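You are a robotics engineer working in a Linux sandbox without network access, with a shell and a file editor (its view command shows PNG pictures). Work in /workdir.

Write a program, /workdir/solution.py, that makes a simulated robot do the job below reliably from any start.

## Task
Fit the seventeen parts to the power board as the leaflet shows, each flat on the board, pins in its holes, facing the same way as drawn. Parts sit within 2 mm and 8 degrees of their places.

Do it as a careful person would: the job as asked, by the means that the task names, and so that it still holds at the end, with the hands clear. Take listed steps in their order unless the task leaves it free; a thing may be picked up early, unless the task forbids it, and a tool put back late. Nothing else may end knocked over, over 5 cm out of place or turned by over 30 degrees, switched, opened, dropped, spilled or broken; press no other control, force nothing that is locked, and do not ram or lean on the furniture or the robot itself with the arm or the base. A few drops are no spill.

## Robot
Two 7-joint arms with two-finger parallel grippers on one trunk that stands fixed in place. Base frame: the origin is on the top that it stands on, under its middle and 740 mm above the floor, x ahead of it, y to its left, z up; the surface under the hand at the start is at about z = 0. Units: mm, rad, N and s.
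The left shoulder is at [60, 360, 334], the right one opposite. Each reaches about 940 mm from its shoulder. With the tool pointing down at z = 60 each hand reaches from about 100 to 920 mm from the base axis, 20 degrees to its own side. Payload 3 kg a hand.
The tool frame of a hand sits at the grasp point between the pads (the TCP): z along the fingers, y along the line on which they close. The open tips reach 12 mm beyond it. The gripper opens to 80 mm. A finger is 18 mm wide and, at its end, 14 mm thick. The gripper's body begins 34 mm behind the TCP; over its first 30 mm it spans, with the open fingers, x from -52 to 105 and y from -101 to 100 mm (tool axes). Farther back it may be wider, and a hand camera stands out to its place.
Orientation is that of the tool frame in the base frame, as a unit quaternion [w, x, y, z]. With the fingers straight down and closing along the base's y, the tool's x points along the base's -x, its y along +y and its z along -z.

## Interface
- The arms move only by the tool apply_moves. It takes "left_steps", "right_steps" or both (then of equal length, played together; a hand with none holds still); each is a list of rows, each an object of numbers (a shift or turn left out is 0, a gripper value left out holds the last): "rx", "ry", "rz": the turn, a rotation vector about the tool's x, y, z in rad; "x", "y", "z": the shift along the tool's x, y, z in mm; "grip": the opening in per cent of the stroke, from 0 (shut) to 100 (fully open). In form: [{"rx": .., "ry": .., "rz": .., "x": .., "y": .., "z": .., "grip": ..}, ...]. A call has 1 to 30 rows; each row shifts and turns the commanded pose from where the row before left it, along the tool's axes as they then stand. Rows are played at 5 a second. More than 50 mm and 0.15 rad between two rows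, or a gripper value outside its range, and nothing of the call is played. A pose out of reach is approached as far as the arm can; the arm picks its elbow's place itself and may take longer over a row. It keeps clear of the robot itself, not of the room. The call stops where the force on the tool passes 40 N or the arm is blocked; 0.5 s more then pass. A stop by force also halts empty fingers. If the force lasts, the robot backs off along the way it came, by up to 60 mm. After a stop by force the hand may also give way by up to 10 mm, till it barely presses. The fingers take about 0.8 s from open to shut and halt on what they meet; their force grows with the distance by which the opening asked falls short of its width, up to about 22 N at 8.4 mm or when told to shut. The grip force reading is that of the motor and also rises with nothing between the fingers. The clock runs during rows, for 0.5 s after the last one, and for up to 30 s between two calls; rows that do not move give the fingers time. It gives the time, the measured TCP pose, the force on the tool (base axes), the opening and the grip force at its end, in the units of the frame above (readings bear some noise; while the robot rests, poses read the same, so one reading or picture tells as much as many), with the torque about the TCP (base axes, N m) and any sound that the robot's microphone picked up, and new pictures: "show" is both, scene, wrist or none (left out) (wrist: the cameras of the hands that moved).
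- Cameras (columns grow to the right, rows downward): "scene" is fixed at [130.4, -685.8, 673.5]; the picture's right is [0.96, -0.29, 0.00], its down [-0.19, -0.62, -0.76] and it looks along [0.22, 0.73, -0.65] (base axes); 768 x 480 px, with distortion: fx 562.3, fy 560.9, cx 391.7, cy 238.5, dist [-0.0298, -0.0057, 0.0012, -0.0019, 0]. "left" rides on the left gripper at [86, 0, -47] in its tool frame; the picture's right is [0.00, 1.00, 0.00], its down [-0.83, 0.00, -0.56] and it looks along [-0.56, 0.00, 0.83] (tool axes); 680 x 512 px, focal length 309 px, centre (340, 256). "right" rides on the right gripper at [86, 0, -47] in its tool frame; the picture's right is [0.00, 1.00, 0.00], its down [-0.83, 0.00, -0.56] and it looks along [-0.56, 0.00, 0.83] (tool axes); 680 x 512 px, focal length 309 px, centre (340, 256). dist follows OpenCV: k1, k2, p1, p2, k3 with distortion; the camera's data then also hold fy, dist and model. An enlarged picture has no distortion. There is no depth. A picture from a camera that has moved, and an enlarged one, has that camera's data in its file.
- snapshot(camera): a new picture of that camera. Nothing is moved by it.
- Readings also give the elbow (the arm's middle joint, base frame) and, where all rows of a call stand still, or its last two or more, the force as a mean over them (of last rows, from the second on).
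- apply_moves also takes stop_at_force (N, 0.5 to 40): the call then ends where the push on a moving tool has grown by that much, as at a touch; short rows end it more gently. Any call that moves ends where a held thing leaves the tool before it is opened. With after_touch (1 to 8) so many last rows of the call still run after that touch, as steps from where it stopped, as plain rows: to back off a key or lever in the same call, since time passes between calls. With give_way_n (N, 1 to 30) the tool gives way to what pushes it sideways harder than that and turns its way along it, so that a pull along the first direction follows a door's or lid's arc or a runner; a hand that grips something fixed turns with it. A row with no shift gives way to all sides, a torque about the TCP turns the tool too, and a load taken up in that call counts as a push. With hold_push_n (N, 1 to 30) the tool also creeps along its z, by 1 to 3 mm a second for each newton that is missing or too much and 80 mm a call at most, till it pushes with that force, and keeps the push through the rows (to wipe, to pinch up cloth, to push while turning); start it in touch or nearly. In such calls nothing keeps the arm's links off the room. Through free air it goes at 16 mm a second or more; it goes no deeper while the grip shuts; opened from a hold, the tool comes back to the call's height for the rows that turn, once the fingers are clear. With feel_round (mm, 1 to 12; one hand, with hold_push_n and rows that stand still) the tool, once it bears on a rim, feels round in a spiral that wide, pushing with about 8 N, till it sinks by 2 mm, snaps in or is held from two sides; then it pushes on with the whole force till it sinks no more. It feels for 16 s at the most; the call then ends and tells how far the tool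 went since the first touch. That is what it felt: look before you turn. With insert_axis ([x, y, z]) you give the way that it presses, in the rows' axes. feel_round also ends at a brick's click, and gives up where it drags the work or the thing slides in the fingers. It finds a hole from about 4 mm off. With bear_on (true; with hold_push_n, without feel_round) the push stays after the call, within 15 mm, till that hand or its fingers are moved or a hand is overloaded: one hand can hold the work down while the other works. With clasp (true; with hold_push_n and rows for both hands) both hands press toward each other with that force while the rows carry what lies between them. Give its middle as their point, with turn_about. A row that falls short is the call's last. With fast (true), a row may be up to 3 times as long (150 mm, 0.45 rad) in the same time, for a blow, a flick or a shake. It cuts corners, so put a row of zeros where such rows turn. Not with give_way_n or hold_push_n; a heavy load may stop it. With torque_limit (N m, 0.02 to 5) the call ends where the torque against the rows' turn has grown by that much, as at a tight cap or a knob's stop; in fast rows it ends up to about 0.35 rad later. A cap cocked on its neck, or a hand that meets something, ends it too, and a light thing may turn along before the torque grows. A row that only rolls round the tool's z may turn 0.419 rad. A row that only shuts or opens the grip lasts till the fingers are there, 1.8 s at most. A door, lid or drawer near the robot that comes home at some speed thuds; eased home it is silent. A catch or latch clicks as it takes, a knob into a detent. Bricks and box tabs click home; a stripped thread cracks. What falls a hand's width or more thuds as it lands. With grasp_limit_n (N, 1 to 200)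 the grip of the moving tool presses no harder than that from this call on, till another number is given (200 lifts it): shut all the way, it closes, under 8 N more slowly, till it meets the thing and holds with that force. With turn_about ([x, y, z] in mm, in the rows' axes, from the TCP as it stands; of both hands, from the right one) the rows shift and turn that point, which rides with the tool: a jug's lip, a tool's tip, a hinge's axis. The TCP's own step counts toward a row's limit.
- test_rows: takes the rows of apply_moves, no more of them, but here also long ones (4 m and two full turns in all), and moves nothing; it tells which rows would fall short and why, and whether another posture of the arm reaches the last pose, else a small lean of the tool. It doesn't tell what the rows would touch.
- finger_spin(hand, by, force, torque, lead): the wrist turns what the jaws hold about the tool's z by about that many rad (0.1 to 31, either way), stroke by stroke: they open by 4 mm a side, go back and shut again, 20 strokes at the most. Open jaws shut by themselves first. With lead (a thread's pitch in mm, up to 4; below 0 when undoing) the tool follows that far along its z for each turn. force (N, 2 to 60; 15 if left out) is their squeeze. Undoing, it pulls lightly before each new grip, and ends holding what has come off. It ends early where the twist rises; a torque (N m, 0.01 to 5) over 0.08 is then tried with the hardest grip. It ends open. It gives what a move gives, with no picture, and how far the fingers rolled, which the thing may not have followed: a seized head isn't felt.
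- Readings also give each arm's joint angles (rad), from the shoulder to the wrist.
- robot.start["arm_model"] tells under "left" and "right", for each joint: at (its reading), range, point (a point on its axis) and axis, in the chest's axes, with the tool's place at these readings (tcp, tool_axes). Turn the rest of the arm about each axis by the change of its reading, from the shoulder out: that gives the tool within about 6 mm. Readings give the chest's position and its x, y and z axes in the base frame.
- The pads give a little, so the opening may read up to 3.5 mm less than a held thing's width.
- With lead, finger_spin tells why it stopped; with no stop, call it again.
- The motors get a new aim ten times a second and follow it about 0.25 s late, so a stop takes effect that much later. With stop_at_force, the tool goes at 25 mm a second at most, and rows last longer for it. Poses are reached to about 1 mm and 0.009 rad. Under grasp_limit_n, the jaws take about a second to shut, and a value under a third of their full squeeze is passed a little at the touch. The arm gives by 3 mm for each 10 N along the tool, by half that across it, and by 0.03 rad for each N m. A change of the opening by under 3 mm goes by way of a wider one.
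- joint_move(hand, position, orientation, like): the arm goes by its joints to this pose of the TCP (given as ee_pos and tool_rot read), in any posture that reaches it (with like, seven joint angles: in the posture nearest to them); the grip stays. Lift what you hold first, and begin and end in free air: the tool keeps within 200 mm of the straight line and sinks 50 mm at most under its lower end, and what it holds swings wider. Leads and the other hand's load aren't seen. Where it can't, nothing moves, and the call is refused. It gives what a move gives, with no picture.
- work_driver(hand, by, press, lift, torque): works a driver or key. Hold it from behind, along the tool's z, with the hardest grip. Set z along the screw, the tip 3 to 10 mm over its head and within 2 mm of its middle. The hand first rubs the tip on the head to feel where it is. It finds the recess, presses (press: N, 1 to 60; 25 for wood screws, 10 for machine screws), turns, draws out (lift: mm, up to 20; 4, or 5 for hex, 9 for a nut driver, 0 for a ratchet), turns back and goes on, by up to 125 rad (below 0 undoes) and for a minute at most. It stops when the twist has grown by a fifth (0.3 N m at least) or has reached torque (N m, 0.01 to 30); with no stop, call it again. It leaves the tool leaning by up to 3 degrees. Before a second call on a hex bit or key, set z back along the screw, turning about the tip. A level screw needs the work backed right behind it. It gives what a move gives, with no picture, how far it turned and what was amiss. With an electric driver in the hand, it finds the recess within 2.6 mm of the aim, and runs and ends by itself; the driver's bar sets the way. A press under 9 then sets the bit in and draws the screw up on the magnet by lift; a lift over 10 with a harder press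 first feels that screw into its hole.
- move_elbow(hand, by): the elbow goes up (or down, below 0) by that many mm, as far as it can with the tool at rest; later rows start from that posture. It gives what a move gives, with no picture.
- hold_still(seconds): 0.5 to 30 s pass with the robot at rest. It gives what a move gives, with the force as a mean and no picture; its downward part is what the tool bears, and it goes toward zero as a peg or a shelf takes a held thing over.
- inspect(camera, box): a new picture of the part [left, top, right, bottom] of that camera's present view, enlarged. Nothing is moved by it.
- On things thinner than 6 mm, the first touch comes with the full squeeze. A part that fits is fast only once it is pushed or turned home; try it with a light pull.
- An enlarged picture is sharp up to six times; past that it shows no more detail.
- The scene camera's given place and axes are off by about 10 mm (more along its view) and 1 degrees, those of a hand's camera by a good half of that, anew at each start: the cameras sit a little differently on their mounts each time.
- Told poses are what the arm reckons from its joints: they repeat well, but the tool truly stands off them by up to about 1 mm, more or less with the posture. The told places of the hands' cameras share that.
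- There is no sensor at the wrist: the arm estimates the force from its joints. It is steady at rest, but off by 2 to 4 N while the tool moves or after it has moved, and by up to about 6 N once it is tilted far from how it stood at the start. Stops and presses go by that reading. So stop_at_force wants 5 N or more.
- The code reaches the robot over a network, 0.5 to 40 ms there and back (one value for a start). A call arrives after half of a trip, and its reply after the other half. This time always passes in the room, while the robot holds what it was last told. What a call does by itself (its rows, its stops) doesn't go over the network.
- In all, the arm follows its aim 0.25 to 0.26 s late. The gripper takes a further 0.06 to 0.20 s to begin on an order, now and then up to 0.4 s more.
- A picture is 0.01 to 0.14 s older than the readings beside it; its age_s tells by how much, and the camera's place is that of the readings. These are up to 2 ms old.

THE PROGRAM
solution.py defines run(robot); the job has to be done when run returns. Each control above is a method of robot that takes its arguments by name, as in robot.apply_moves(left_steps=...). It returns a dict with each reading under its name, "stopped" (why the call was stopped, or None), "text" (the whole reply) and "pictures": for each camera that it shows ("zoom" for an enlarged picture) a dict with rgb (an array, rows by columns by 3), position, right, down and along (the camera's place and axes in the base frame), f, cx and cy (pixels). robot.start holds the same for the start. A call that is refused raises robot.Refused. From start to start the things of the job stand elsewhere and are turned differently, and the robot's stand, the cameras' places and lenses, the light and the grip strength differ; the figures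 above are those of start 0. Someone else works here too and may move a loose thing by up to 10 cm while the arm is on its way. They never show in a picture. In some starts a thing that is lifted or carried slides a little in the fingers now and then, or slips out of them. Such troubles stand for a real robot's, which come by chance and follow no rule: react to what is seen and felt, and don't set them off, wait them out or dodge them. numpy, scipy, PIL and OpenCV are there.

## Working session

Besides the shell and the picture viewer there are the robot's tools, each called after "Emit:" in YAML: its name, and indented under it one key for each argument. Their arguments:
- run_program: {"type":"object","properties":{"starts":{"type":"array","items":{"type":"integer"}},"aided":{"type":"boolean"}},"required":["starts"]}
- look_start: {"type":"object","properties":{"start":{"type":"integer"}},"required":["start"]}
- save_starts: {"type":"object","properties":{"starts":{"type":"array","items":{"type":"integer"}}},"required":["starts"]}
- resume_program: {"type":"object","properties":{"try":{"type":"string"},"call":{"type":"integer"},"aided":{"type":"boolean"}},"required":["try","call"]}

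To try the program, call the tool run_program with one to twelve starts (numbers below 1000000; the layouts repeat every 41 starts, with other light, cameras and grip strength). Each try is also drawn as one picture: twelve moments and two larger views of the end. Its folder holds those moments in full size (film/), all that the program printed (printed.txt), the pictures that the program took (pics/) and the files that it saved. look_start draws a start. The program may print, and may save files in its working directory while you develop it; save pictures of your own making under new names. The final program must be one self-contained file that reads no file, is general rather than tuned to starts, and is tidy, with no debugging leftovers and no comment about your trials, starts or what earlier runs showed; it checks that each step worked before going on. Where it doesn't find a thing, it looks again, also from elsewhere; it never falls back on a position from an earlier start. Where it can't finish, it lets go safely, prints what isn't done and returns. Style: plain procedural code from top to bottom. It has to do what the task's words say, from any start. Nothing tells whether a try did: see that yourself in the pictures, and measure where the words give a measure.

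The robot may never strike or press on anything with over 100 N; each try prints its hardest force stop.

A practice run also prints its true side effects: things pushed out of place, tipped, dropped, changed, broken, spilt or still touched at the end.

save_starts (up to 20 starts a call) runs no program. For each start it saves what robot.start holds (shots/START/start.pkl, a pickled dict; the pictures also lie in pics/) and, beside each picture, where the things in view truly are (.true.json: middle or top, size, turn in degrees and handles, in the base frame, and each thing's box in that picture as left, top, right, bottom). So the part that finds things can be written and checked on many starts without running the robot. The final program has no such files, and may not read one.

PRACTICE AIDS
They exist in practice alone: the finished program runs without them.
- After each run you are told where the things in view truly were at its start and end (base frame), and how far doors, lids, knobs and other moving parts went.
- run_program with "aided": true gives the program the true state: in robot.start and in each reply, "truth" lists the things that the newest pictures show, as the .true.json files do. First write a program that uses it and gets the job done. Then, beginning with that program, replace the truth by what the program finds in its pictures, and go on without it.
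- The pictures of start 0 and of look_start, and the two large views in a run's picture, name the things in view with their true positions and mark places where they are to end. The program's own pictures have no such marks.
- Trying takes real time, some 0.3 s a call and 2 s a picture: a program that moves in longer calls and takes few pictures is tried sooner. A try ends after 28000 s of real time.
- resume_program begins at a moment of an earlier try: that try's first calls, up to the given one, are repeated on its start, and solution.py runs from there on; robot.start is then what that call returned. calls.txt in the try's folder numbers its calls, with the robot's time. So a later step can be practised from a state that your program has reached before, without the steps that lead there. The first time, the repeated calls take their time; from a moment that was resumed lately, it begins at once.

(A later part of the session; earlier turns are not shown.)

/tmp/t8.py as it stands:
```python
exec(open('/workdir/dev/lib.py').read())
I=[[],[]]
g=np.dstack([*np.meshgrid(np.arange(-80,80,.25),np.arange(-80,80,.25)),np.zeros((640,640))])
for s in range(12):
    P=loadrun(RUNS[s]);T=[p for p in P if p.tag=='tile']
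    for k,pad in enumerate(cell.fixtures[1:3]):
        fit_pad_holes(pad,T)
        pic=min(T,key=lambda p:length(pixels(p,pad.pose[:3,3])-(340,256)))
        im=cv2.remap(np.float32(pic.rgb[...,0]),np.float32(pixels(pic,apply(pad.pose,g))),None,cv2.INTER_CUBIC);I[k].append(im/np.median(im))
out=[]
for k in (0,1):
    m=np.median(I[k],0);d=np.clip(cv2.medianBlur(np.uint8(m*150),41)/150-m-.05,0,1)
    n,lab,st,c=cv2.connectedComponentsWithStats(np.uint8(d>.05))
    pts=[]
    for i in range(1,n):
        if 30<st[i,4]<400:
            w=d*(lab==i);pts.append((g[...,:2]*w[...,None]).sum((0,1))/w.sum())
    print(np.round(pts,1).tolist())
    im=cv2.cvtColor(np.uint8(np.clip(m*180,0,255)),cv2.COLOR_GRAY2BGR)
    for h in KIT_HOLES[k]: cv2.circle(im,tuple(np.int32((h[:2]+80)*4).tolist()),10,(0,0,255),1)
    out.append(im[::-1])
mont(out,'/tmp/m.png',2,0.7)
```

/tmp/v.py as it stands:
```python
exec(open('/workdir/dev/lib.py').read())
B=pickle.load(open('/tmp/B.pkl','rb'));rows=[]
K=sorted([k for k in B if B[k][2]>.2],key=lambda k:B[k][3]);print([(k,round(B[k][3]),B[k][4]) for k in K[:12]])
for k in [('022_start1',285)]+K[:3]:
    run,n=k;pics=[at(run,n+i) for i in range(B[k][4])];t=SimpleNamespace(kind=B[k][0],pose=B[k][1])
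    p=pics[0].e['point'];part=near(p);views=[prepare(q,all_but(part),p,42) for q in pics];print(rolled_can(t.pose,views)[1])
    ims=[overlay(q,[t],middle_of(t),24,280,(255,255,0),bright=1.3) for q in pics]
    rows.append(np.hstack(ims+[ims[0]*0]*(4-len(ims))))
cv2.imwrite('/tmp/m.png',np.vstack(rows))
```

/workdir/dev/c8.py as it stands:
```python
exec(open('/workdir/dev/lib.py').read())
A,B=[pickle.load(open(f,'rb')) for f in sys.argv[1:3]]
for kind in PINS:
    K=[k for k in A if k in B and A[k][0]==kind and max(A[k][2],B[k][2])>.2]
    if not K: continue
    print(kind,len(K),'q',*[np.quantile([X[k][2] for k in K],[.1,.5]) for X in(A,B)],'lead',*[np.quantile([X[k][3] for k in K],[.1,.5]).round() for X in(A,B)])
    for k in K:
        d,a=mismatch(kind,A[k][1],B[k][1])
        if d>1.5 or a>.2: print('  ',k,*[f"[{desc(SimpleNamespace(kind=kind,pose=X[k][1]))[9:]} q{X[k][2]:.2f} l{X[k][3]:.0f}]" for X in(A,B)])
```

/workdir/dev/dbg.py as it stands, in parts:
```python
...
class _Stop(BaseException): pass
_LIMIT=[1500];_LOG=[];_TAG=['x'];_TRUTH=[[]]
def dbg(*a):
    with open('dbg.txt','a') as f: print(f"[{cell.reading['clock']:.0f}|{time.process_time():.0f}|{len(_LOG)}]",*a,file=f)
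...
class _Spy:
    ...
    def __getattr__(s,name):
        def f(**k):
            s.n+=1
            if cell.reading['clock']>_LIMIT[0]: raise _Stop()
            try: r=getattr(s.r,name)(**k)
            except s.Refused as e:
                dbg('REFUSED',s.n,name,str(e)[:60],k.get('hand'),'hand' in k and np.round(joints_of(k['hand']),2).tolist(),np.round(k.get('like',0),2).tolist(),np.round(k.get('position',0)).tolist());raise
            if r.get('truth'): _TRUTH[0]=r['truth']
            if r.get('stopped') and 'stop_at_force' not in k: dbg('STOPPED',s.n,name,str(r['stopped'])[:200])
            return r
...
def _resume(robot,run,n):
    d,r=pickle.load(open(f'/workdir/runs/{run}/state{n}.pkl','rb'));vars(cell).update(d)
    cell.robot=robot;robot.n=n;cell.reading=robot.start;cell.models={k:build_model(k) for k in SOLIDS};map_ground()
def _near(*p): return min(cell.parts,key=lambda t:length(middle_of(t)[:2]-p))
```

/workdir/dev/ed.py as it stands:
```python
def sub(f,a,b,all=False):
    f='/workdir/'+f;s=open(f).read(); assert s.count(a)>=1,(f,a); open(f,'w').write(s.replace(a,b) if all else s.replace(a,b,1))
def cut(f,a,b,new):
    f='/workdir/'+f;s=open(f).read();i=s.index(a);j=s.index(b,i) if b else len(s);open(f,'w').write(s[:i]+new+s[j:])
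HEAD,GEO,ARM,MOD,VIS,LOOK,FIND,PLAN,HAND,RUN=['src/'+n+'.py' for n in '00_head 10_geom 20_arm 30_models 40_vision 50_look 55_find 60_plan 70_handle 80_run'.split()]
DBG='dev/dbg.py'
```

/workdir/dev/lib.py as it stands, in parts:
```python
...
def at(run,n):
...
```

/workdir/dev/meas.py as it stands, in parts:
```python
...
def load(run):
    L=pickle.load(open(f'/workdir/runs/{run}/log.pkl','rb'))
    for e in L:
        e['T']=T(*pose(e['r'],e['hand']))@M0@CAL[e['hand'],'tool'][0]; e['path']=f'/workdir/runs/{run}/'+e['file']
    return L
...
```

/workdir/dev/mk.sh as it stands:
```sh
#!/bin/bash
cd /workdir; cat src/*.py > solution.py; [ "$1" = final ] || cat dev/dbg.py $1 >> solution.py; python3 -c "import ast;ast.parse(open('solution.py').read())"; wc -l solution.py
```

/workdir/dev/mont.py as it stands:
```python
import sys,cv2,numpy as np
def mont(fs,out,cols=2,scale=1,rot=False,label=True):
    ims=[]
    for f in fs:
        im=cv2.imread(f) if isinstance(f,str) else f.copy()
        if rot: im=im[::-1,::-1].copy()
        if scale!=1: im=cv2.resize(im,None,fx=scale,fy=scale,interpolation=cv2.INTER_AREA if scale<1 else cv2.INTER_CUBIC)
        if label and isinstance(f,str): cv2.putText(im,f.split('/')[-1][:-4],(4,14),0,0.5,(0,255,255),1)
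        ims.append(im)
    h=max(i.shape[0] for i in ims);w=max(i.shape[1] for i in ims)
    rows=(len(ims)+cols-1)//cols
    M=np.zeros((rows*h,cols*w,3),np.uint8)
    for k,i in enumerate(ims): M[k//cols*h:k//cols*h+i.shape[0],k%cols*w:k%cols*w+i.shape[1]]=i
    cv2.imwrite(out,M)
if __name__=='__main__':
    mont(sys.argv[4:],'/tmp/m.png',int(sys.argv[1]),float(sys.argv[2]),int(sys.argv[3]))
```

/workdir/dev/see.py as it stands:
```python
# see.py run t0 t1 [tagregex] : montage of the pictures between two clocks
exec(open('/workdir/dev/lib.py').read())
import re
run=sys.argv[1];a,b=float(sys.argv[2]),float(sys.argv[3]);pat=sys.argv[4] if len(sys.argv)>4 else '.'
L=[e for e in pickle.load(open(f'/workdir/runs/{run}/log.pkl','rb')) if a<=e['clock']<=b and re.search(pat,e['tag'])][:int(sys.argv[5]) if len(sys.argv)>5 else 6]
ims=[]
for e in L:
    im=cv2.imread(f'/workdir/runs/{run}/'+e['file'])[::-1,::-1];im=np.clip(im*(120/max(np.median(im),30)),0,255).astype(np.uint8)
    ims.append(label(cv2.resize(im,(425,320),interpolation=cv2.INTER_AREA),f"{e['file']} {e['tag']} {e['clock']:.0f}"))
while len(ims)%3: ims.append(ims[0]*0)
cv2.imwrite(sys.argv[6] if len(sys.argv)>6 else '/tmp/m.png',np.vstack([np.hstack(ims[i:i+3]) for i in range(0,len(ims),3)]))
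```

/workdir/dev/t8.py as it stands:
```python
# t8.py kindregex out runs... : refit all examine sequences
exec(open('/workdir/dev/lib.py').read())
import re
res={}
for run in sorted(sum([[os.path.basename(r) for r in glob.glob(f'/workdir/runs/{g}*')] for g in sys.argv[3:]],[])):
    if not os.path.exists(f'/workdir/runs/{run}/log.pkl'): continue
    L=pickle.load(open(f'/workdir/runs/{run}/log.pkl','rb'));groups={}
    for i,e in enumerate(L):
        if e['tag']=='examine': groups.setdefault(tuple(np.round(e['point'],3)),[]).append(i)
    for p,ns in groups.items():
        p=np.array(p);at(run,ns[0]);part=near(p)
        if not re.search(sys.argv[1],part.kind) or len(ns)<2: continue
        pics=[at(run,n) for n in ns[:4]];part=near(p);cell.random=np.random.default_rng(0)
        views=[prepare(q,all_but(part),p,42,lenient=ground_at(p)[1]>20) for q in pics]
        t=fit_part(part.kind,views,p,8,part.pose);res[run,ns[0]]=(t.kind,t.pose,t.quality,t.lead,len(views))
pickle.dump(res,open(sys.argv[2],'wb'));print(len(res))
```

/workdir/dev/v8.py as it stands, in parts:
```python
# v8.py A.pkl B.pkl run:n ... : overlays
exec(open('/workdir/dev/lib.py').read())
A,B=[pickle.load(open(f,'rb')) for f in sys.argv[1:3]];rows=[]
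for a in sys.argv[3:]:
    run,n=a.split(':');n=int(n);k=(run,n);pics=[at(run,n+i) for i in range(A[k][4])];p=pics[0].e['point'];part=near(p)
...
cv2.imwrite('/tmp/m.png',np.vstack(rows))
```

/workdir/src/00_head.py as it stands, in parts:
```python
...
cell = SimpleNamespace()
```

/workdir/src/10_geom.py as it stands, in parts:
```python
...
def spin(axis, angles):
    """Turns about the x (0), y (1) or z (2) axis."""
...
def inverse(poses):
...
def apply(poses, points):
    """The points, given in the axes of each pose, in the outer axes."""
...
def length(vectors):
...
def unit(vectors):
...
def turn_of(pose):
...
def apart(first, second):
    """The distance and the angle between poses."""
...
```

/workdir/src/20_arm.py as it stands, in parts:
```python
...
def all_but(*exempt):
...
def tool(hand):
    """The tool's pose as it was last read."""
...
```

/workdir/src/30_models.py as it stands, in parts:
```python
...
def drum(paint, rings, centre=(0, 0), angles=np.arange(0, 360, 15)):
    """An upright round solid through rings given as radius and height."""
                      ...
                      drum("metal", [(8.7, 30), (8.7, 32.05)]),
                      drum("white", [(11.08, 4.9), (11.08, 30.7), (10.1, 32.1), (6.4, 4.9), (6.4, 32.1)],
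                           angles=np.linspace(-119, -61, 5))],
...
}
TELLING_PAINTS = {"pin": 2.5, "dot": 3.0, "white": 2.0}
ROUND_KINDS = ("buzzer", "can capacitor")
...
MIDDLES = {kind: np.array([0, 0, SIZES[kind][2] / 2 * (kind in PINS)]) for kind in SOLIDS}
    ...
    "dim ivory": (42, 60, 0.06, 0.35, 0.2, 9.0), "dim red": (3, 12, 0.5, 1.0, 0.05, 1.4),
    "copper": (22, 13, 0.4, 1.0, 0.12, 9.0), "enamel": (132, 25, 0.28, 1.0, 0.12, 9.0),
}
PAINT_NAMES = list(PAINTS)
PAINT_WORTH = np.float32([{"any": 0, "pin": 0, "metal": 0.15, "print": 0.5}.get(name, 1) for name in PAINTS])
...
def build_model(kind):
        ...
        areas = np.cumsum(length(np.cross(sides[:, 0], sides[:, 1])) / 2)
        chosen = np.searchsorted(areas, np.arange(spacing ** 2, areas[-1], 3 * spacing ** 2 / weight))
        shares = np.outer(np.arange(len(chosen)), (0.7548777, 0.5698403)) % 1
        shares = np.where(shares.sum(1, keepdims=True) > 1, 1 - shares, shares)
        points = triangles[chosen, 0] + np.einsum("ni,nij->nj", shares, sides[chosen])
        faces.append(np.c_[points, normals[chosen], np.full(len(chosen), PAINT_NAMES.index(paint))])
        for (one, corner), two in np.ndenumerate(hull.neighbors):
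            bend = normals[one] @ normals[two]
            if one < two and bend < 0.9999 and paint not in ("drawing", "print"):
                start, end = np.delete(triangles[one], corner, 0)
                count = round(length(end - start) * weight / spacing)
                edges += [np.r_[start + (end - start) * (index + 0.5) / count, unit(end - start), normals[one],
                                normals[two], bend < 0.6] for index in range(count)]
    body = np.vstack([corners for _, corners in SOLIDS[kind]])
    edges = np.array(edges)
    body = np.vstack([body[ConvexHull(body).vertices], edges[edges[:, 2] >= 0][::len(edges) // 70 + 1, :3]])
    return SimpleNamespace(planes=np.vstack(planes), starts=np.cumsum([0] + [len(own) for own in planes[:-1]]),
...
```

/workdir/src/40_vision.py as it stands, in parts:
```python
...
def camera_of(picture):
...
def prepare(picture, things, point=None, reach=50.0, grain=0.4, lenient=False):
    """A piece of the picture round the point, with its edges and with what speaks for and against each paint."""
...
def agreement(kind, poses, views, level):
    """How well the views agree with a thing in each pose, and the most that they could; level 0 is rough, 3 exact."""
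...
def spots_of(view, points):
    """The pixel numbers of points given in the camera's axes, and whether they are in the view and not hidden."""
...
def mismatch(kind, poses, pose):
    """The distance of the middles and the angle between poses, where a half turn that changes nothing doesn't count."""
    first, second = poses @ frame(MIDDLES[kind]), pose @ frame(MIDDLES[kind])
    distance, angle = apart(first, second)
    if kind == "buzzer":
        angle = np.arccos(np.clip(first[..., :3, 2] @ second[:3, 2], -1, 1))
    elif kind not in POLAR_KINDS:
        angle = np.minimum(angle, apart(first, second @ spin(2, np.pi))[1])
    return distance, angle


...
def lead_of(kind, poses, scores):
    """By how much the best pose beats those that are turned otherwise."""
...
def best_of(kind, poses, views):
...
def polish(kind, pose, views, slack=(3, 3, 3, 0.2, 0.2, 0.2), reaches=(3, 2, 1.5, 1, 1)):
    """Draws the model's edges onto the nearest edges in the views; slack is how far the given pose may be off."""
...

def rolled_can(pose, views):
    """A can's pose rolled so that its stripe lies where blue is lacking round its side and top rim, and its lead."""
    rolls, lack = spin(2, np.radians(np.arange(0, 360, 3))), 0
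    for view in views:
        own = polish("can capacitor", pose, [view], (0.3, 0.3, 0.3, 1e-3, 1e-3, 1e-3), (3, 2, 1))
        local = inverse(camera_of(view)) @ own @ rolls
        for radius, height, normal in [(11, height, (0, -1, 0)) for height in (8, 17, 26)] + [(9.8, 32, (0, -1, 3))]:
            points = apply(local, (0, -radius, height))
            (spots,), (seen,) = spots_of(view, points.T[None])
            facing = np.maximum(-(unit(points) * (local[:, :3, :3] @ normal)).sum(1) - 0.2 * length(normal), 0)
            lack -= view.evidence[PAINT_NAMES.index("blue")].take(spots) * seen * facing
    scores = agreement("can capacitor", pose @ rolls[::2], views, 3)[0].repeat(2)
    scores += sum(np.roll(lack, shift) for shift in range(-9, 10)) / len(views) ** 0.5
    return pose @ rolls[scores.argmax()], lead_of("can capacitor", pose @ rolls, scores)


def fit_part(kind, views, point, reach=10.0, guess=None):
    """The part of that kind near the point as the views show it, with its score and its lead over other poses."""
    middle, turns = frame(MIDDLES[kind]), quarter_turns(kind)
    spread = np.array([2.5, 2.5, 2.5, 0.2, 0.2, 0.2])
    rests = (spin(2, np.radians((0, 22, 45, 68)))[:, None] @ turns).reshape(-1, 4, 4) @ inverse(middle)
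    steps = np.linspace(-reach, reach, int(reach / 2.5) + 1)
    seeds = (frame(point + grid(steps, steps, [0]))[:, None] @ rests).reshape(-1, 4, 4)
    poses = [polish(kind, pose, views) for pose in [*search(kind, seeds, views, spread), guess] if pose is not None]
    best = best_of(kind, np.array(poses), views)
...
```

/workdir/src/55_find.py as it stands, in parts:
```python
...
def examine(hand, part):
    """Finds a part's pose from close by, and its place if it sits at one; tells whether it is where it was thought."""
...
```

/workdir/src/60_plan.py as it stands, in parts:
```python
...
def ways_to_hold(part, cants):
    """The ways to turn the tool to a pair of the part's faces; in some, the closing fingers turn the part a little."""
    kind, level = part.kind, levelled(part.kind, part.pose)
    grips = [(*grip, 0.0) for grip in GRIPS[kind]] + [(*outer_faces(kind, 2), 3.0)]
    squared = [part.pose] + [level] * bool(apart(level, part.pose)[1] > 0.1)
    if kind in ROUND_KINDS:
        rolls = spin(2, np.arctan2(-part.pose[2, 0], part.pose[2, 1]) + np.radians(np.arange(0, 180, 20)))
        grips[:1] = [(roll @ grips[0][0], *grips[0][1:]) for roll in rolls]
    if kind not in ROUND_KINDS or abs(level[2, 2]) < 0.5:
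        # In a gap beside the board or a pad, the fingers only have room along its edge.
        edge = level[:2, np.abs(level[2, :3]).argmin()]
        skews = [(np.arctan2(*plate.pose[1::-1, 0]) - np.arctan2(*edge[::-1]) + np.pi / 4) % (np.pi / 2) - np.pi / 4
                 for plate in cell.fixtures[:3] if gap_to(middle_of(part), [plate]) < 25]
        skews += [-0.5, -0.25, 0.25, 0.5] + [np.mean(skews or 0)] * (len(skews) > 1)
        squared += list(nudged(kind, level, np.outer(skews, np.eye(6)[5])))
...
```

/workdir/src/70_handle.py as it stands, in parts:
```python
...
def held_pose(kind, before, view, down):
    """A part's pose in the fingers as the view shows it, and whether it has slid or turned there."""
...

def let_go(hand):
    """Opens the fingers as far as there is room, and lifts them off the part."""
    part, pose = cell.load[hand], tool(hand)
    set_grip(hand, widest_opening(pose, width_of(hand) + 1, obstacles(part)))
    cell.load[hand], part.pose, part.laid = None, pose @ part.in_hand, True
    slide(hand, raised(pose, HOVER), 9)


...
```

View /tmp/m.png

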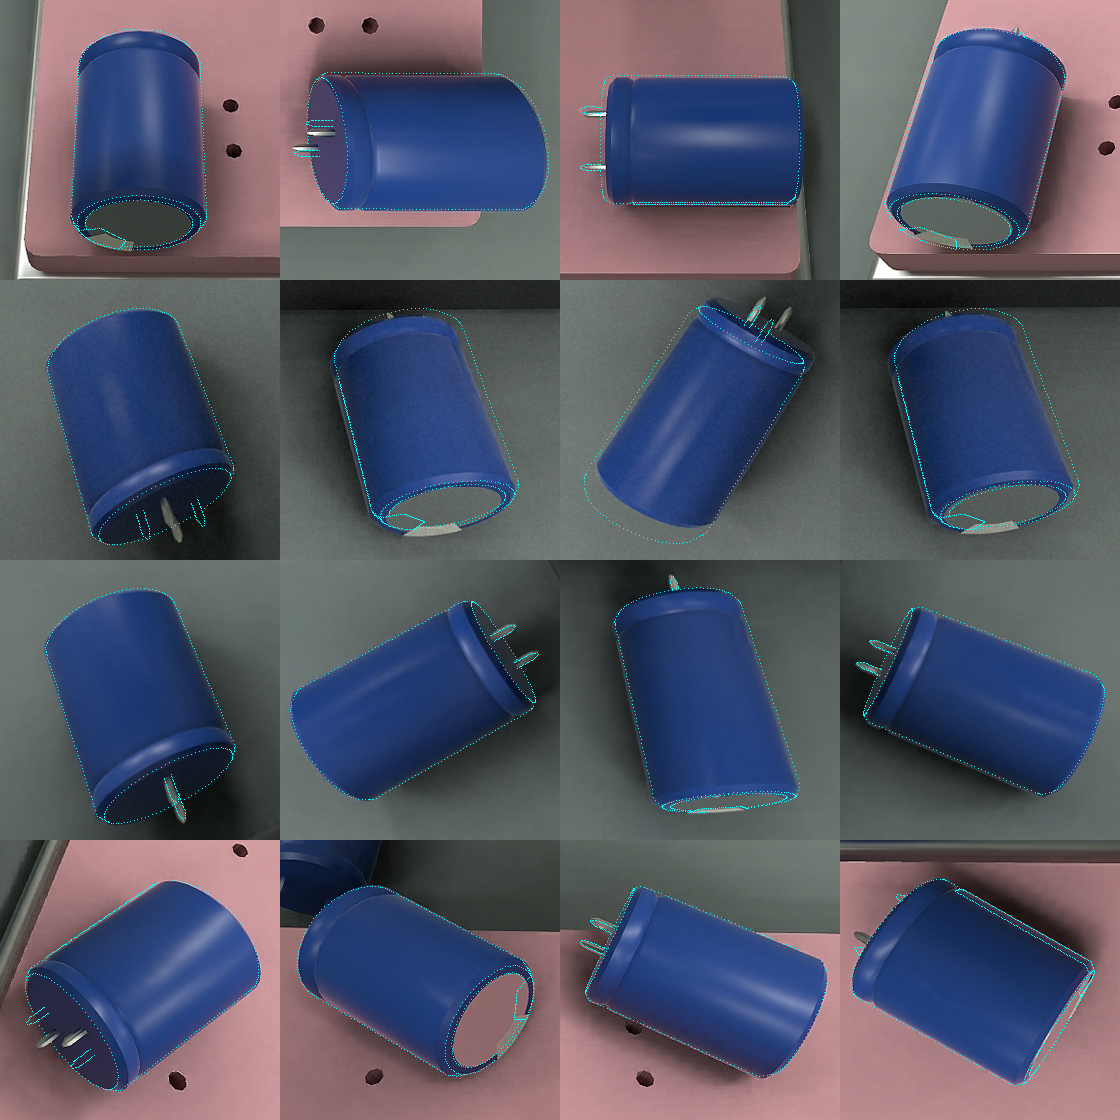

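```bash
cd /workdir; cat > /tmp/e.py <<'E'
exec(open('/workdir/dev/ed.py').read())
cut(VIS,'def rolled_can(','def fit_part(','''def rolled_can(pose, views, trust=0.0):
    """A can's pose rolled to where its pins, its stripe and the stripe's gap in the blue top rim show, and its lead."""
    kind, angles = "can capacitor", np.radians(np.arange(-180, 180, 4))
    scores = -trust * np.minimum(np.abs(angles), 1)
    for view in views:
        poses = polish(kind, pose, [view], (0.5, 0.5, 0.5, 1e-3, 1e-3, 1e-3), (5, 3, 2, 1)) @ spin(2, angles)
        local = inverse(camera_of(view)) @ poses
        rim = apply(local, (0, -9.8, 32))
        (spots,), (seen,) = spots_of(view, rim.T[None])
        blue = view.evidence[PAINT_NAMES.index("blue")].take(spots) * seen
        blue *= np.clip(-3 * (unit(rim) * local[:, :3, 2]).sum(1) - 0.6, 0, 1)
        scores += (agreement(kind, poses, [view], 3)[0] - 2 * sum(np.roll(blue, by) for by in range(-7, 8))) / len(views)
    poses = pose @ spin(2, angles)
    return poses[scores.argmax()], lead_of(kind, poses, scores)


''')
sub(MOD,'''drum("white", [(11.08''','''drum("stripe", [(11.08''')
sub(MOD,'''paint not in ("drawing", "print")''','''paint not in ("drawing", "print", "stripe")''')
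sub(MOD,'''"white": 2.0}''','''"white": 2.0, "stripe": 2.0}''')
sub(MOD,'''"enamel": (132, 25, 0.28, 1.0, 0.12, 9.0),
''','''"enamel": (132, 25, 0.28, 1.0, 0.12, 9.0),
    "stripe": (0, 180, 0.0, 0.2, 0.8, 9.0),
''')
cut(HAND,'''    if kind in ROUND_KINDS:
        rolls = np.radians(np.arange(-90''','''

def let_go''','''    if kind == "buzzer":
        part.in_hand = best_of(kind, part.in_hand @ spin(2, np.radians(np.arange(-90, 90, 3))), part.views)
    elif kind == "can capacitor":
        part.in_hand = rolled_can(part.in_hand, part.views[:3], 25)[0]
''')
E
python3 /tmp/e.py;  python3 dev/t8.py can /tmp/B.pkl 022 017 018 019 020 021 014_start1 014_start3 014_start5 014_start7 014_start9;  python3 dev/c8.py /tmp/A.pkl /tmp/B.pkl; sed -i "s/\[('022_start1',285)\]+K\[:3\]/[('022_start1',285),('022_start1',257)]+K[:3]/" /tmp/v.py; python3 /tmp/v.py
```

```text
41
can capacitor 40 q [0.69 0.78] [0.72 0.77] lead [ 1. 27.] [ 5. 13.]
   ('014_start3', 251) [[ 153.6 -186.3   11.2] yaw 75.2 tilt 91.9 q0.81 l33] [[ 153.6 -186.4   11.4] yaw -121.7 tilt 91.6 q0.76 l7]
   ('022_start1', 257) [[ 324.5 -150.6   28.8] yaw -28.9 tilt 89.7 q0.69 l1] [[ 324.4 -150.6   28.7] yaw -28.6 tilt 89.7 q0.76 l12]
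   ('022_start2', 200) [[ 212.2 -189.7   11. ] yaw -170.0 tilt 90.0 q0.82 l24] [[ 212.2 -189.7   11. ] yaw 8.1 tilt 90.0 q0.77 l7]
   ('022_start3', 257) [[ 358.9 -254.2   29.2] yaw 51.0 tilt 93.4 q0.46 l9] [[ 358.8 -254.3   28.8] yaw 58.0 tilt 90.8 q0.54 l12]
   ('022_start4', 286) [[ 104.7 -176.2   10.7] yaw -87.5 tilt 91.5 q0.72 l0] [[ 104.6 -176.2   11. ] yaw -89.4 tilt 91.1 q0.74 l22]
   ('022_start4', 308) [[269.9 145.7  28.8] yaw -32.3 tilt 89.6 q0.67 l1] [[270.  145.8  28.9] yaw -32.0 tilt 90.2 q0.76 l11]
[(('014_start5', 184), 3, 2), (('014_start7', 176), 3, 2), (('014_start7', 178), 3, 2), (('022_start6', 206), 3, 2), (('022_start6', 218), 6, 2), (('022_start2', 184), 6, 2), (('014_start3', 251), 7, 2), (('022_start1', 319), 7, 2), (('022_start3', 252), 7, 2), (('022_start2', 200), 7, 2), (('014_start5', 192), 7, 2), (('022_start6', 227), 9, 2)]
12.700801849365234
12.545878410339355
5.3782923221588135
7.436599493026733
1.9401016235351562
```

View /tmp/m.png

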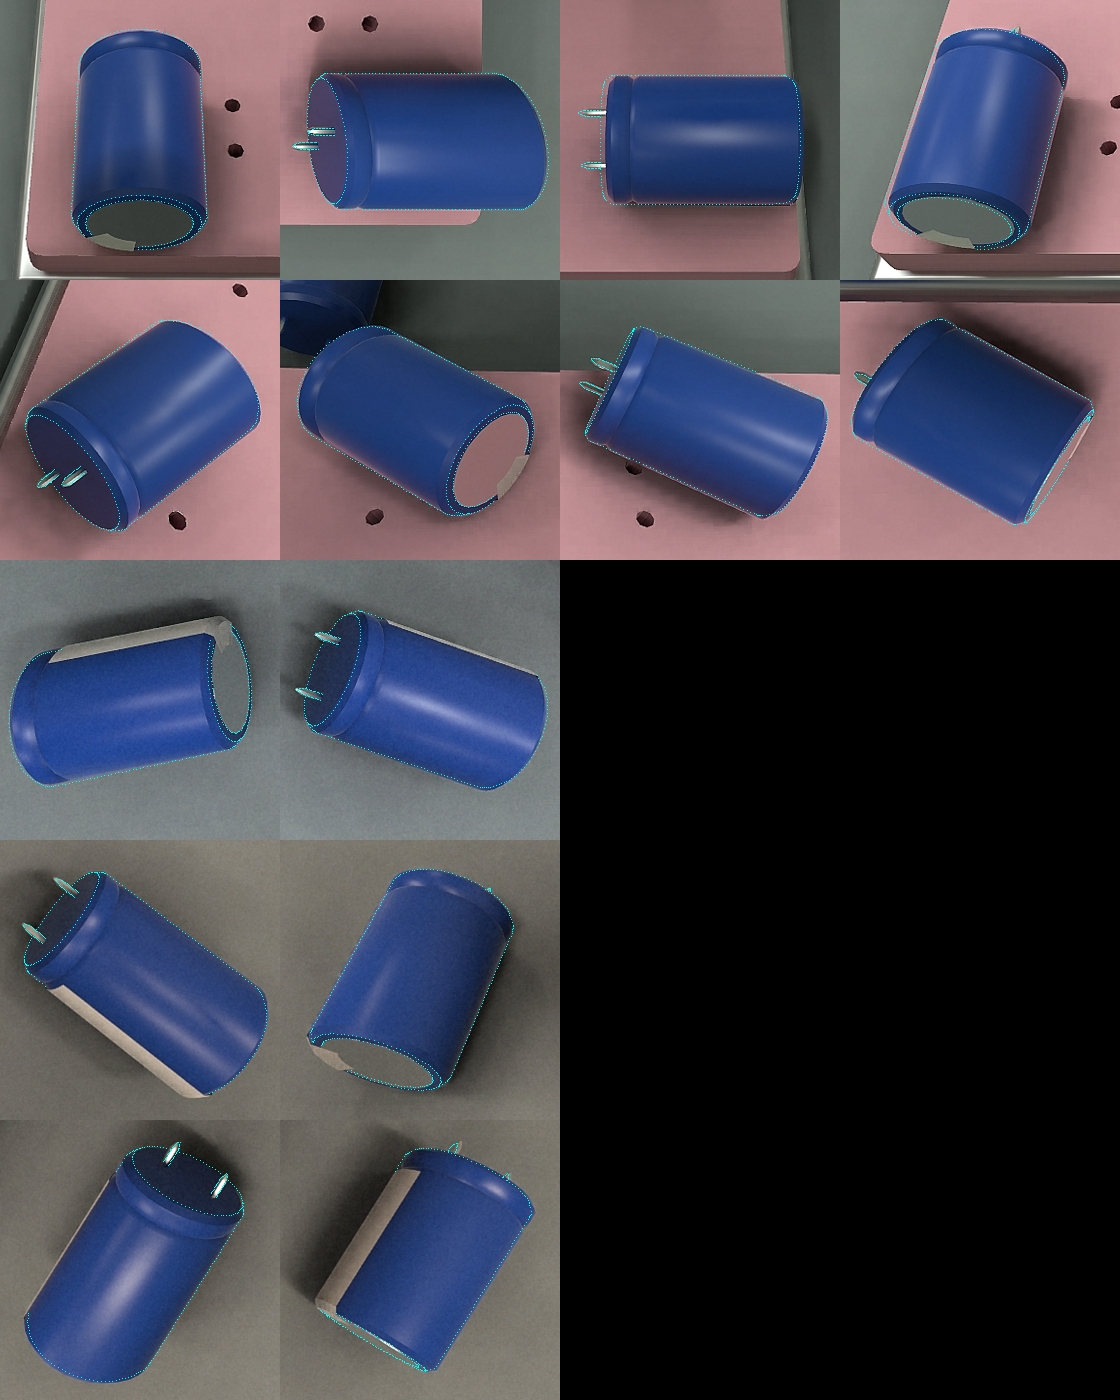

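```bash
cd /workdir; cat > /tmp/e.py <<'E'
exec(open('/workdir/dev/ed.py').read())
cut(VIS,'def rolled_can(','def fit_part(','''def rolled_can(pose, views, trust=0.0):
    """A can's pose rolled to where its pins show and where blue is lacking on its side and top rim, and its lead."""
    kind, angles = "can capacitor", np.radians(np.arange(-180, 180, 4))
    rings = [((0, -11, height), (0, -1, 0), 0.4, 1) for height in (10, 24)] + [((0, -9.8, 32), (0, 0, 1), 0.2, 2)]
    scores = -trust * np.minimum(np.abs(angles), 1)
    for view in views:
        poses = polish(kind, pose, [view], (0.5, 0.5, 0.5, 1e-3, 1e-3, 1e-3), (5, 3, 2, 1)) @ spin(2, angles)
        local, blue = inverse(camera_of(view)) @ poses, 0
        for place, normal, glancing, weight in rings:
            points = apply(local, place)
            (spots,), (seen,) = spots_of(view, points.T[None])
            facing = np.clip(3 * (-(unit(points) * (local[:, :3, :3] @ normal)).sum(1) - glancing), 0, 1)
            blue += weight * facing * seen * view.evidence[PAINT_NAMES.index("blue")].take(spots)
        scores += (agreement(kind, poses, [view], 3)[0] - sum(np.roll(blue, by) for by in range(-7, 8))) / len(views)
    poses = pose @ spin(2, angles)
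    return poses[scores.argmax()], lead_of(kind, poses, scores)


''')
E
python3 /tmp/e.py;  python3 dev/t8.py can /tmp/B.pkl 022 017 018 019 020 021 014_start1 014_start3 014_start5 014_start7 014_start9 &
cat > /tmp/v2.py <<'E'
exec(open('/workdir/dev/lib.py').read())
for run in sorted(os.path.basename(r) for r in glob.glob('runs/022*')):
    L=pickle.load(open(f'runs/{run}/log.pkl','rb'));out=[]
    for n,e in enumerate(L):
        if e['tag']=='measure_hold' and e['load'][0]=='can capacitor':
            q=at(run,n);kind,ih=e['load'];pt=apply(q.tool@ih,MIDDLES[kind]);v=prepare(q,all_but(None),pt,40,.3,True);T=v.tool;v.tool=np.eye(4)
            ih2=held_pose(kind,ih,v,-T[2,:3])[0];p,l=rolled_can(ih2,[v],0)
            out.append(f"{n}:{np.degrees(turn_of(inverse(ih)@p)[2]):.0f}/{l:.0f}")
    print(run,*out)
E
python3 /tmp/v2.py; wait; python3 dev/c8.py /tmp/A.pkl /tmp/B.pkl
```

```text
022_start0 259:0/113 261:0/106 262:-0/122 267:0/97 272:0/8 274:-0/20 275:-0/21
022_start1 37:-156/1 262:-48/37 264:-36/47 265:-28/48 266:-16/53 268:-4/48 269:0/50 272:0/101 274:0/118 275:-0/131 283:-0/39 290:-92/38 292:-84/36 293:-76/37 294:-84/42 296:-84/42 297:-76/38 298:-76/41 300:-76/36 301:-76/41 303:-76/44 305:-76/43 306:-76/40 308:-76/40 310:-76/36 311:-76/41 313:-76/42 315:-76/40 316:-76/38 322:-20/1 324:-4/3 325:140/0
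022_start2 187:4/5 188:4/5 190:144/1 191:140/4 194:-16/7 196:-4/5 197:-4/6 203:-20/0 208:-100/0 210:-36/1 211:-44/0
022_start3 36:0/10 246:-4/3 248:-8/2 249:-116/1 255:-4/3 262:32/3 264:-20/5 265:1/1 266:-108/-93 273:0/19 275:-168/1 276:-100/6
022_start4 291:57/5 292:4/4 293:4/2 294:8/2 295:4/3 296:4/4 300:-0/36 306:-4/2 313:32/15 315:28/9 316:28/10 317:16/8 319:16/8 320:-16/0 326:24/0 328:-0/1 329:-180/0
022_start6 216:-0/5 221:8/0 223:4/5 224:80/2 237:-0/3 242:-8/11 244:-0/3 245:-4/2 248:-4/5 250:-4/5 251:-4/3
41
can capacitor 40 q [0.69 0.78] [0.72 0.77] lead [ 1. 27.] [ 6. 13.]
   ('014_start3', 251) [[ 153.6 -186.3   11.2] yaw 75.2 tilt 91.9 q0.81 l33] [[ 153.6 -186.4   11.4] yaw -121.7 tilt 91.6 q0.76 l7]
   ('022_start1', 257) [[ 324.5 -150.6   28.8] yaw -28.9 tilt 89.7 q0.69 l1] [[ 324.4 -150.6   28.7] yaw -28.6 tilt 89.7 q0.76 l12]
   ('022_start2', 200) [[ 212.2 -189.7   11. ] yaw -170.0 tilt 90.0 q0.82 l24] [[ 212.2 -189.7   11. ] yaw 8.1 tilt 90.0 q0.77 l7]
   ('022_start3', 257) [[ 358.9 -254.2   29.2] yaw 51.0 tilt 93.4 q0.46 l9] [[ 358.8 -254.3   28.8] yaw 58.0 tilt 90.8 q0.54 l12]
   ('022_start4', 286) [[ 104.7 -176.2   10.7] yaw -87.5 tilt 91.5 q0.72 l0] [[ 104.6 -176.2   11. ] yaw -89.4 tilt 91.1 q0.74 l22]
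   ('022_start4', 308) [[269.9 145.7  28.8] yaw -32.3 tilt 89.6 q0.67 l1] [[270.  145.8  28.9] yaw -32.0 tilt 90.2 q0.76 l11]
```

```bash
cd /workdir; python3 dev/v8.py /tmp/A.pkl /tmp/B.pkl 014_start3:251 022_start2:200 022_start3:257; python3 dev/see.py 022_start2 800 950 measure 9 /tmp/n.png
```

```text
014_start3:251 (array([189.61, 191.98]), array([237.08, 252.88]))
022_start2:200 (array([198.63, 205.44]), array([241.15, 255.51]))
022_start3:257 (array([ 94.89, 108.79]), array([249.79, 252.39]))
```

View /tmp/m.png

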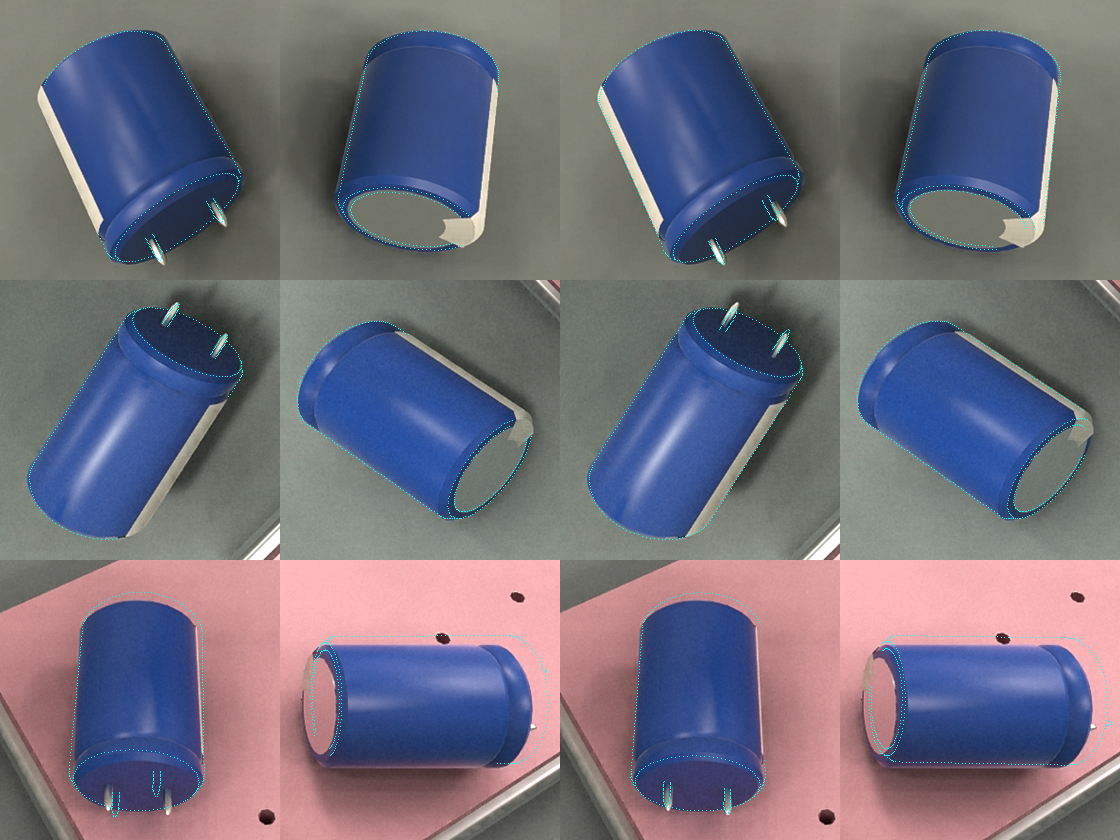

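View /tmp/n.png

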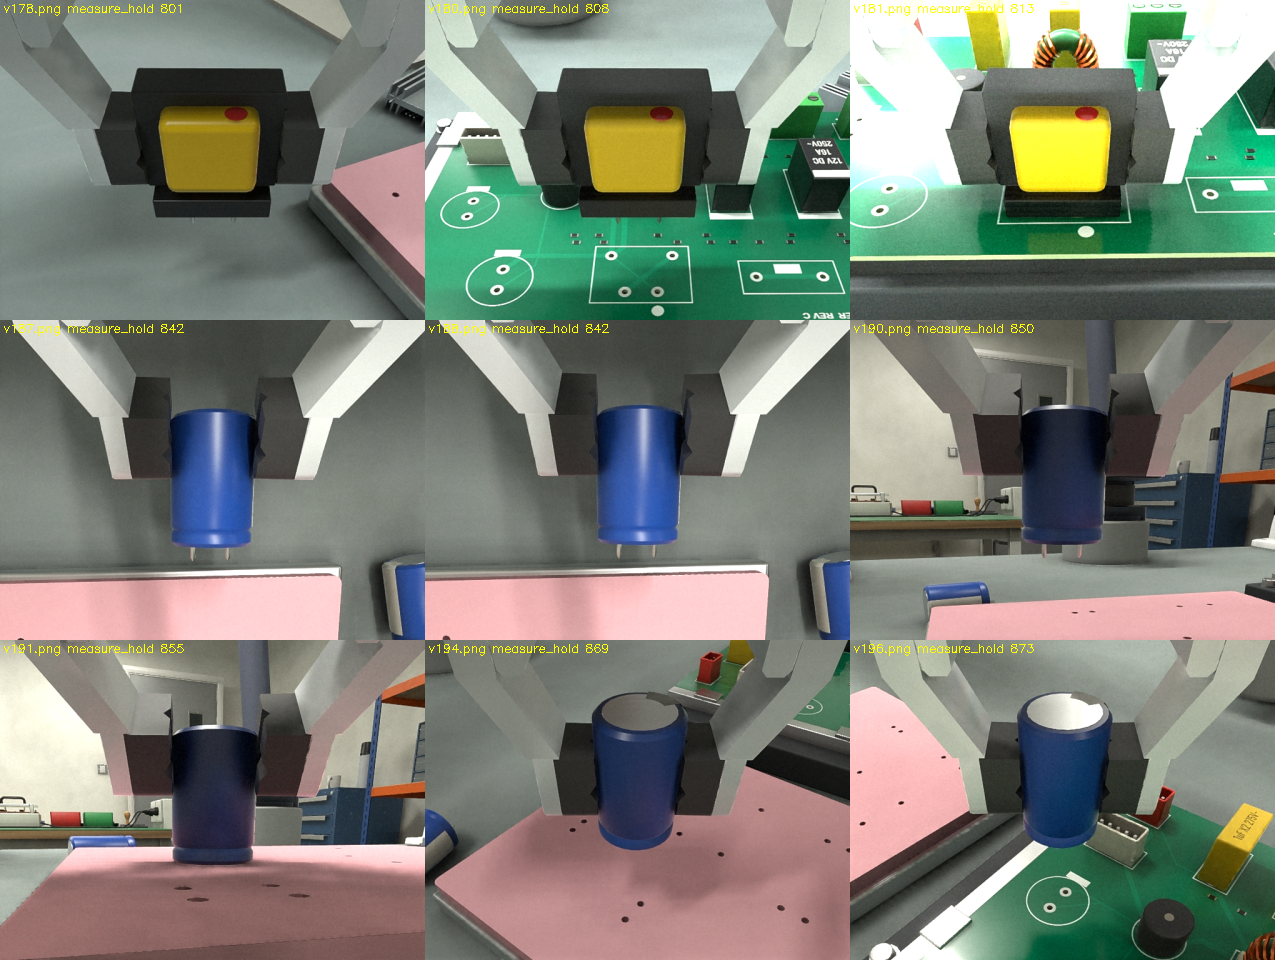

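```bash
cd /workdir; cat > /tmp/e.py <<'E'
exec(open('/workdir/dev/ed.py').read())
sub(MOD,'''if one < two and bend < 0.9999 and paint not in ("drawing", "print", "stripe"):''','''if one < two and {"drawing": 1, "print": 1, "stripe": 0.5}.get(paint, -1) < bend < 0.9999:''')
sub(DBG,'''            if r.get('truth')''','''            if name in('inspect','snapshot'):
                h=k['camera'];d=length(np.subtract(r.get(h+'_ee_pos',cell.reading[h+'_ee_pos']),cell.reading[h+'_ee_pos']));P=list(r['pictures'].values())[0]
                d2=apply(inverse(tool(h)),np.array(P['position'],float));d2=length(d2-_MOUNT.setdefault(h,d2))
                if max(d,d2)>.3: dbg('CREEP',round(d,1),round(d2,1),P.get('age_s'))
            if r.get('truth')''')
sub(DBG,"_LIMIT=[1500];","_MOUNT={};_LIMIT=[1500];")
E
python3 /tmp/e.py;  python3 dev/t8.py can /tmp/B.pkl 022 017 018 019 020 021 014_start1 014_start3 014_start5 014_start7 014_start9 & python3 - <<'E'
exec(open('/workdir/dev/lib.py').read())
for run,ns in (('022_start3',range(256,263)),('022_start4',range(286,292))):
  for n in ns:
    p=at(run,n);print(n,p.tag,p.e['clock'],p.tool[:3,3],p.tool[:3,2],[t['centre'] for t in p.e['truth'] if t['name']=='can capacitor'])
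E
python3 /tmp/v2.py; wait; python3 dev/c8.py /tmp/A.pkl /tmp/B.pkl
```

```text
256 find_pad 1295.2 [ 392.2 -252.7  196.7] [-0.  0. -1.] [[359.0, -254.0, 29.0], [324.0, -127.0, 38.0]]
257 examine 1296.4 [ 365.3 -265.1  112.1] [ 0.  0. -1.] [[359.0, -254.0, 29.0], [324.0, -127.0, 38.0]]
258 examine 1299.5 [ 401.4 -299.3  100.5] [-0.  0. -1.] [[359.0, -254.0, 29.0], [324.0, -127.0, 38.0]]
259 examine 1302.9 [ 320.3 -296.2  100.9] [ 0.  0. -1.] [[359.0, -254.0, 29.0], [324.0, -127.0, 38.0]]
260 examine 1306.1 [ 321.5 -202.   100.2] [-0. -0. -1.] [[359.0, -254.0, 29.0], [324.0, -127.0, 38.0]]
261 pick_up 1314.5 [ 375.2 -256.1   72.1] [-0.7   0.06 -0.71] [[359.0, -254.0, 29.0], [324.0, -127.0, 38.0]]
262 measure_hold 1320.2 [ 374.  -256.8   75.9] [-0.7   0.06 -0.71] [[353.0, -253.0, 69.0], [324.0, -127.0, 38.0]]
286 examine 1552.7 [ 86.  -98.3 101.5] [-0. -0. -1.] [[106.0, -173.0, 11.0], [335.0, -268.0, 11.0]]
287 examine 1564.2 [ 119.3 -110.9   84.8] [ 0.  0. -1.] [[106.0, -173.0, 11.0], [335.0, -268.0, 11.0]]
288 examine 1573.9 [ 197.9 -185.    82.7] [-0.25 -0.15 -0.96] [[106.0, -173.0, 11.0], [335.0, -268.0, 11.0]]
289 examine 1583.4 [ 119.5 -110.5   84.8] [-0.    0.01 -1.  ] [[106.0, -173.0, 11.0], [335.0, -268.0, 11.0]]
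290 pick_up 1592.3 [ 103.6 -176.    68.1] [ 0.02 -0.57 -0.82] [[106.0, -173.0, 11.0], [335.0, -268.0, 11.0]]
291 measure_hold 1597.9 [ 106.1 -174.8   71.9] [ 0.02 -0.57 -0.82] [[108.0, -173.0, 51.0], [335.0, -268.0, 11.0]]
022_start0 259:0/115 261:0/110 262:-0/125 267:0/103 272:0/13 274:-0/23 275:-0/31
022_start1 37:-4/2 262:-48/46 264:-36/39 265:-28/39 266:-16/46 268:-4/44 269:0/37 272:0/104 274:0/117 275:-0/130 283:-4/23 290:-92/41 292:-84/44 293:-76/43 294:-84/45 296:-84/46 297:-76/43 298:-76/44 300:-76/44 301:-76/44 303:-76/48 305:-76/44 306:-76/40 308:-76/41 310:-76/44 311:-76/44 313:-76/49 315:-76/44 316:-76/46 322:8/0 324:-4/2 325:124/1
022_start2 187:-12/6 188:-12/3 190:-12/6 191:152/2 194:8/3 196:-4/1 197:-0/1 203:-0/5 208:-8/0 210:8/0 211:-100/1
022_start3 36:0/16 246:-8/8 248:-0/6 249:-160/1 255:-48/1 262:32/2 264:-20/4 265:-28/6 266:-108/-93 273:4/7 275:-4/6 276:-0/3
022_start4 291:49/19 292:0/21 293:-12/5 294:-12/1 295:0/1 296:-12/7 300:-0/21 306:-4/2 313:32/15 315:28/9 316:28/10 317:16/8 319:16/7 320:120/2 326:16/2 328:176/2 329:-180/0
022_start6 216:176/2 221:164/1 223:4/6 224:168/1 237:180/2 242:-12/12 244:0/11 245:-0/2 248:4/7 250:-8/8 251:0/5
41
can capacitor 40 q [0.69 0.78] [0.69 0.77] lead [ 1. 27.] [11. 22.]
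   ('022_start1', 257) [[ 324.5 -150.6   28.8] yaw -28.9 tilt 89.7 q0.69 l1] [[ 324.4 -150.6   28.7] yaw -28.7 tilt 89.6 q0.77 l10]
   ('022_start3', 257) [[ 358.9 -254.2   29.2] yaw 51.0 tilt 93.4 q0.46 l9] [[ 358.7 -254.1   29.3] yaw 103.6 tilt 93.3 q0.51 l7]
   ('022_start4', 286) [[ 104.7 -176.2   10.7] yaw -87.5 tilt 91.5 q0.72 l0] [[ 104.4 -176.2   10.8] yaw -89.7 tilt 90.7 q0.73 l19]
   ('022_start4', 308) [[269.9 145.7  28.8] yaw -32.3 tilt 89.6 q0.67 l1] [[269.9 145.7  28.9] yaw -32.0 tilt 90.1 q0.75 l6]
   ('022_start6', 234) [[ 441.6 -158.9   10.9] yaw 43.3 tilt 89.3 q0.76 l48] [[ 441.6 -159.    10.9] yaw 82.1 tilt 89.3 q0.76 l22]
```

```bash
cd /workdir; cat > /tmp/x.py <<'E'
_lk=look
def look(hand,point,span,*a):
    p=_lk(hand,point,span,*a);T=tool(hand)
    cell.reading=cell.robot.hold_still(seconds=0.5)
    print((tool(hand)-T)[:3,3],np.degrees(apart(T,tool(hand))[1]).round(2),(cell.aim[hand]-tool(hand))[:3,3],end=' | ')
    return p
def _run(robot):
    _resume(robot,'022_start1',1046);_LIMIT[0]=1500
    examine('left',_near(380,-99));examine('right',_near(380,-99));examine('left',_near(146,67))
E
dev/mk.sh /tmp/x.py
```

```text
2182 solution.py
```

Emit:
resume_program:
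  try: "022_start1"
  call: 1028
  aided: true

```text
start 1: the program ran to its end; ended at 1359 s after 32 calls; force stops 1, the hardest at 40 N; side effects: none; picture: runs/024_start1/film.png
truly, at the start (base frame, mm): heat sink middle [304.0, 472.0, 7.0], turned -177.0 degrees; heat sink middle [146.0, 67.0, 7.0], turned 51.0 degrees; transformer middle [248.0, 441.0, 18.0], turned 84.0 degrees; striped relay middle [361.0, 231.0, 11.0], turned -137.0 degrees; striped relay middle [187.0, 230.0, 8.0], turned -103.0 degrees; striped relay middle [361.0, 331.0, 11.0], turned -114.0 degrees; terminal block middle [152.0, 191.0, 7.0], turned -95.0 degrees; terminal block middle [376.0, 294.0, 11.0], turned -69.0 degrees; can capacitor middle [149.0, -253.0, 11.0], turned -114.0 degrees; can capacitor middle [378.0, -98.0, 11.0], turned 94.0 degrees; ring choke middle [387.0, -223.0, 15.0], turned -61.0 degrees; film capacitor middle [285.0, -332.0, 6.0], turned -118.0 degrees; film capacitor middle [121.0, -10.0, 6.0], turned 64.0 degrees; round buzzer middle [150.0, -212.0, 8.0], turned -110.0 degrees; wide white socket middle [387.0, 35.0, 9.0], turned 47.0 degrees; small red socket middle [158.0, -69.0, 5.0], turned -107.0 degrees
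truly, at the end (base frame, mm): heat sink middle [146.0, 67.0, 7.0], turned 51.0 degrees; transformer middle [311.0, 48.0, 37.0], turned -90.0 degrees; striped relay middle [262.0, 124.0, 30.0], turned -90.0 degrees; striped relay middle [262.0, 86.0, 30.0], turned -91.0 degrees; striped relay middle [262.0, 162.0, 30.0], turned -90.0 degrees; terminal block middle [200.0, 85.0, 31.0], turned -84.0 degrees; terminal block middle [213.0, 124.0, 30.0], turned -91.0 degrees; terminal block middle [303.0, -240.0, 25.0], turned 88.0 degrees; can capacitor middle [275.0, -92.0, 19.0], turned 99.0 degrees; can capacitor middle [372.0, -109.0, 11.0], turned 95.0 degrees; ring choke middle [262.0, 48.0, 35.0], turned -90.0 degrees; film capacitor middle [217.0, 48.0, 32.0], turned 90.0 degrees; film capacitor middle [214.0, -3.0, 30.0], turned 171.0 degrees; round buzzer middle [265.0, 12.0, 28.0], turned -88.0 degrees; wide white socket middle [211.0, -26.0, 33.0], turned 92.0 degrees; small red socket middle [150.0, -1.0, 5.0], turned -97.0 degrees
[ 0.4  0.2 -0.3] 0.11 [-0.3  0.3  0.3] | [-0.3  0.   0.2] 0.2 [0.4 0.4 0.1] | [0.  0.  0.1] 0.16 [ 0.1 -0.4  0.1] | [ 0.1 -0.2  0.2] 0.27 [-0.1  0.5  0.3] | [ 0.1 -0.1 -0.4] 0.14 [ 0.2 -0.2  0. ] | [ 0.  -0.1  0.1] 0.0 [ 0.5 -0.2 -0.2] | [ 0.5  0.  -0.1] 0.28 [-0.1  0.1 -0. ] | [-0.1 -0.3  0.1] 0.11 [-0.3 -0.1  0.1] | 1359 8 8
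```

```bash
cd /workdir; cat runs/024_start1/dbg.txt | cut -c1-200
```

```text
[1318|1|1] find_pad l -188 [4.6, 4.7, 0.0, -0.0, 0.0, -1.0]
[1319|1|1] CREEP 0.0 0.4 0.026
[1323|1|2] STOPPED 1054 joint_move stopped (left hand): the force on the tool passed its limit at 40 N (the readings are from after the stop); the commanded pose is now the measured one
[1326|1|2] CREEP 0.0 0.9 0.03
[1327|3|3] examine True l can ca[374, -109, 11]t90y95 q0.79 l18 moved [12.0, 43.0] ERR[-0.3, -0.4, -0.0]t-0y-0
[1340|4|4] CREEP 0.0 0.5 0.047
[1344|4|5] CREEP 0.0 0.9 0.049
[1345|5|6] examine True r can ca[373, -109, 11]t89y95 q0.85 l21 moved [1.0, 1.0] ERR[-1.1, -0.6, -0.3]t-1y0
[1355|5|6] CREEP 0.0 0.9 0.025
[1358|5|7] CREEP 0.0 0.9 0.049
[1359|8|8] examine True l heat s[148, 65, 7]t90y50 q0.68 l30 moved [1.0, 0.0] ERR[-0.2, -0.4, -0.4]t0y-1
```

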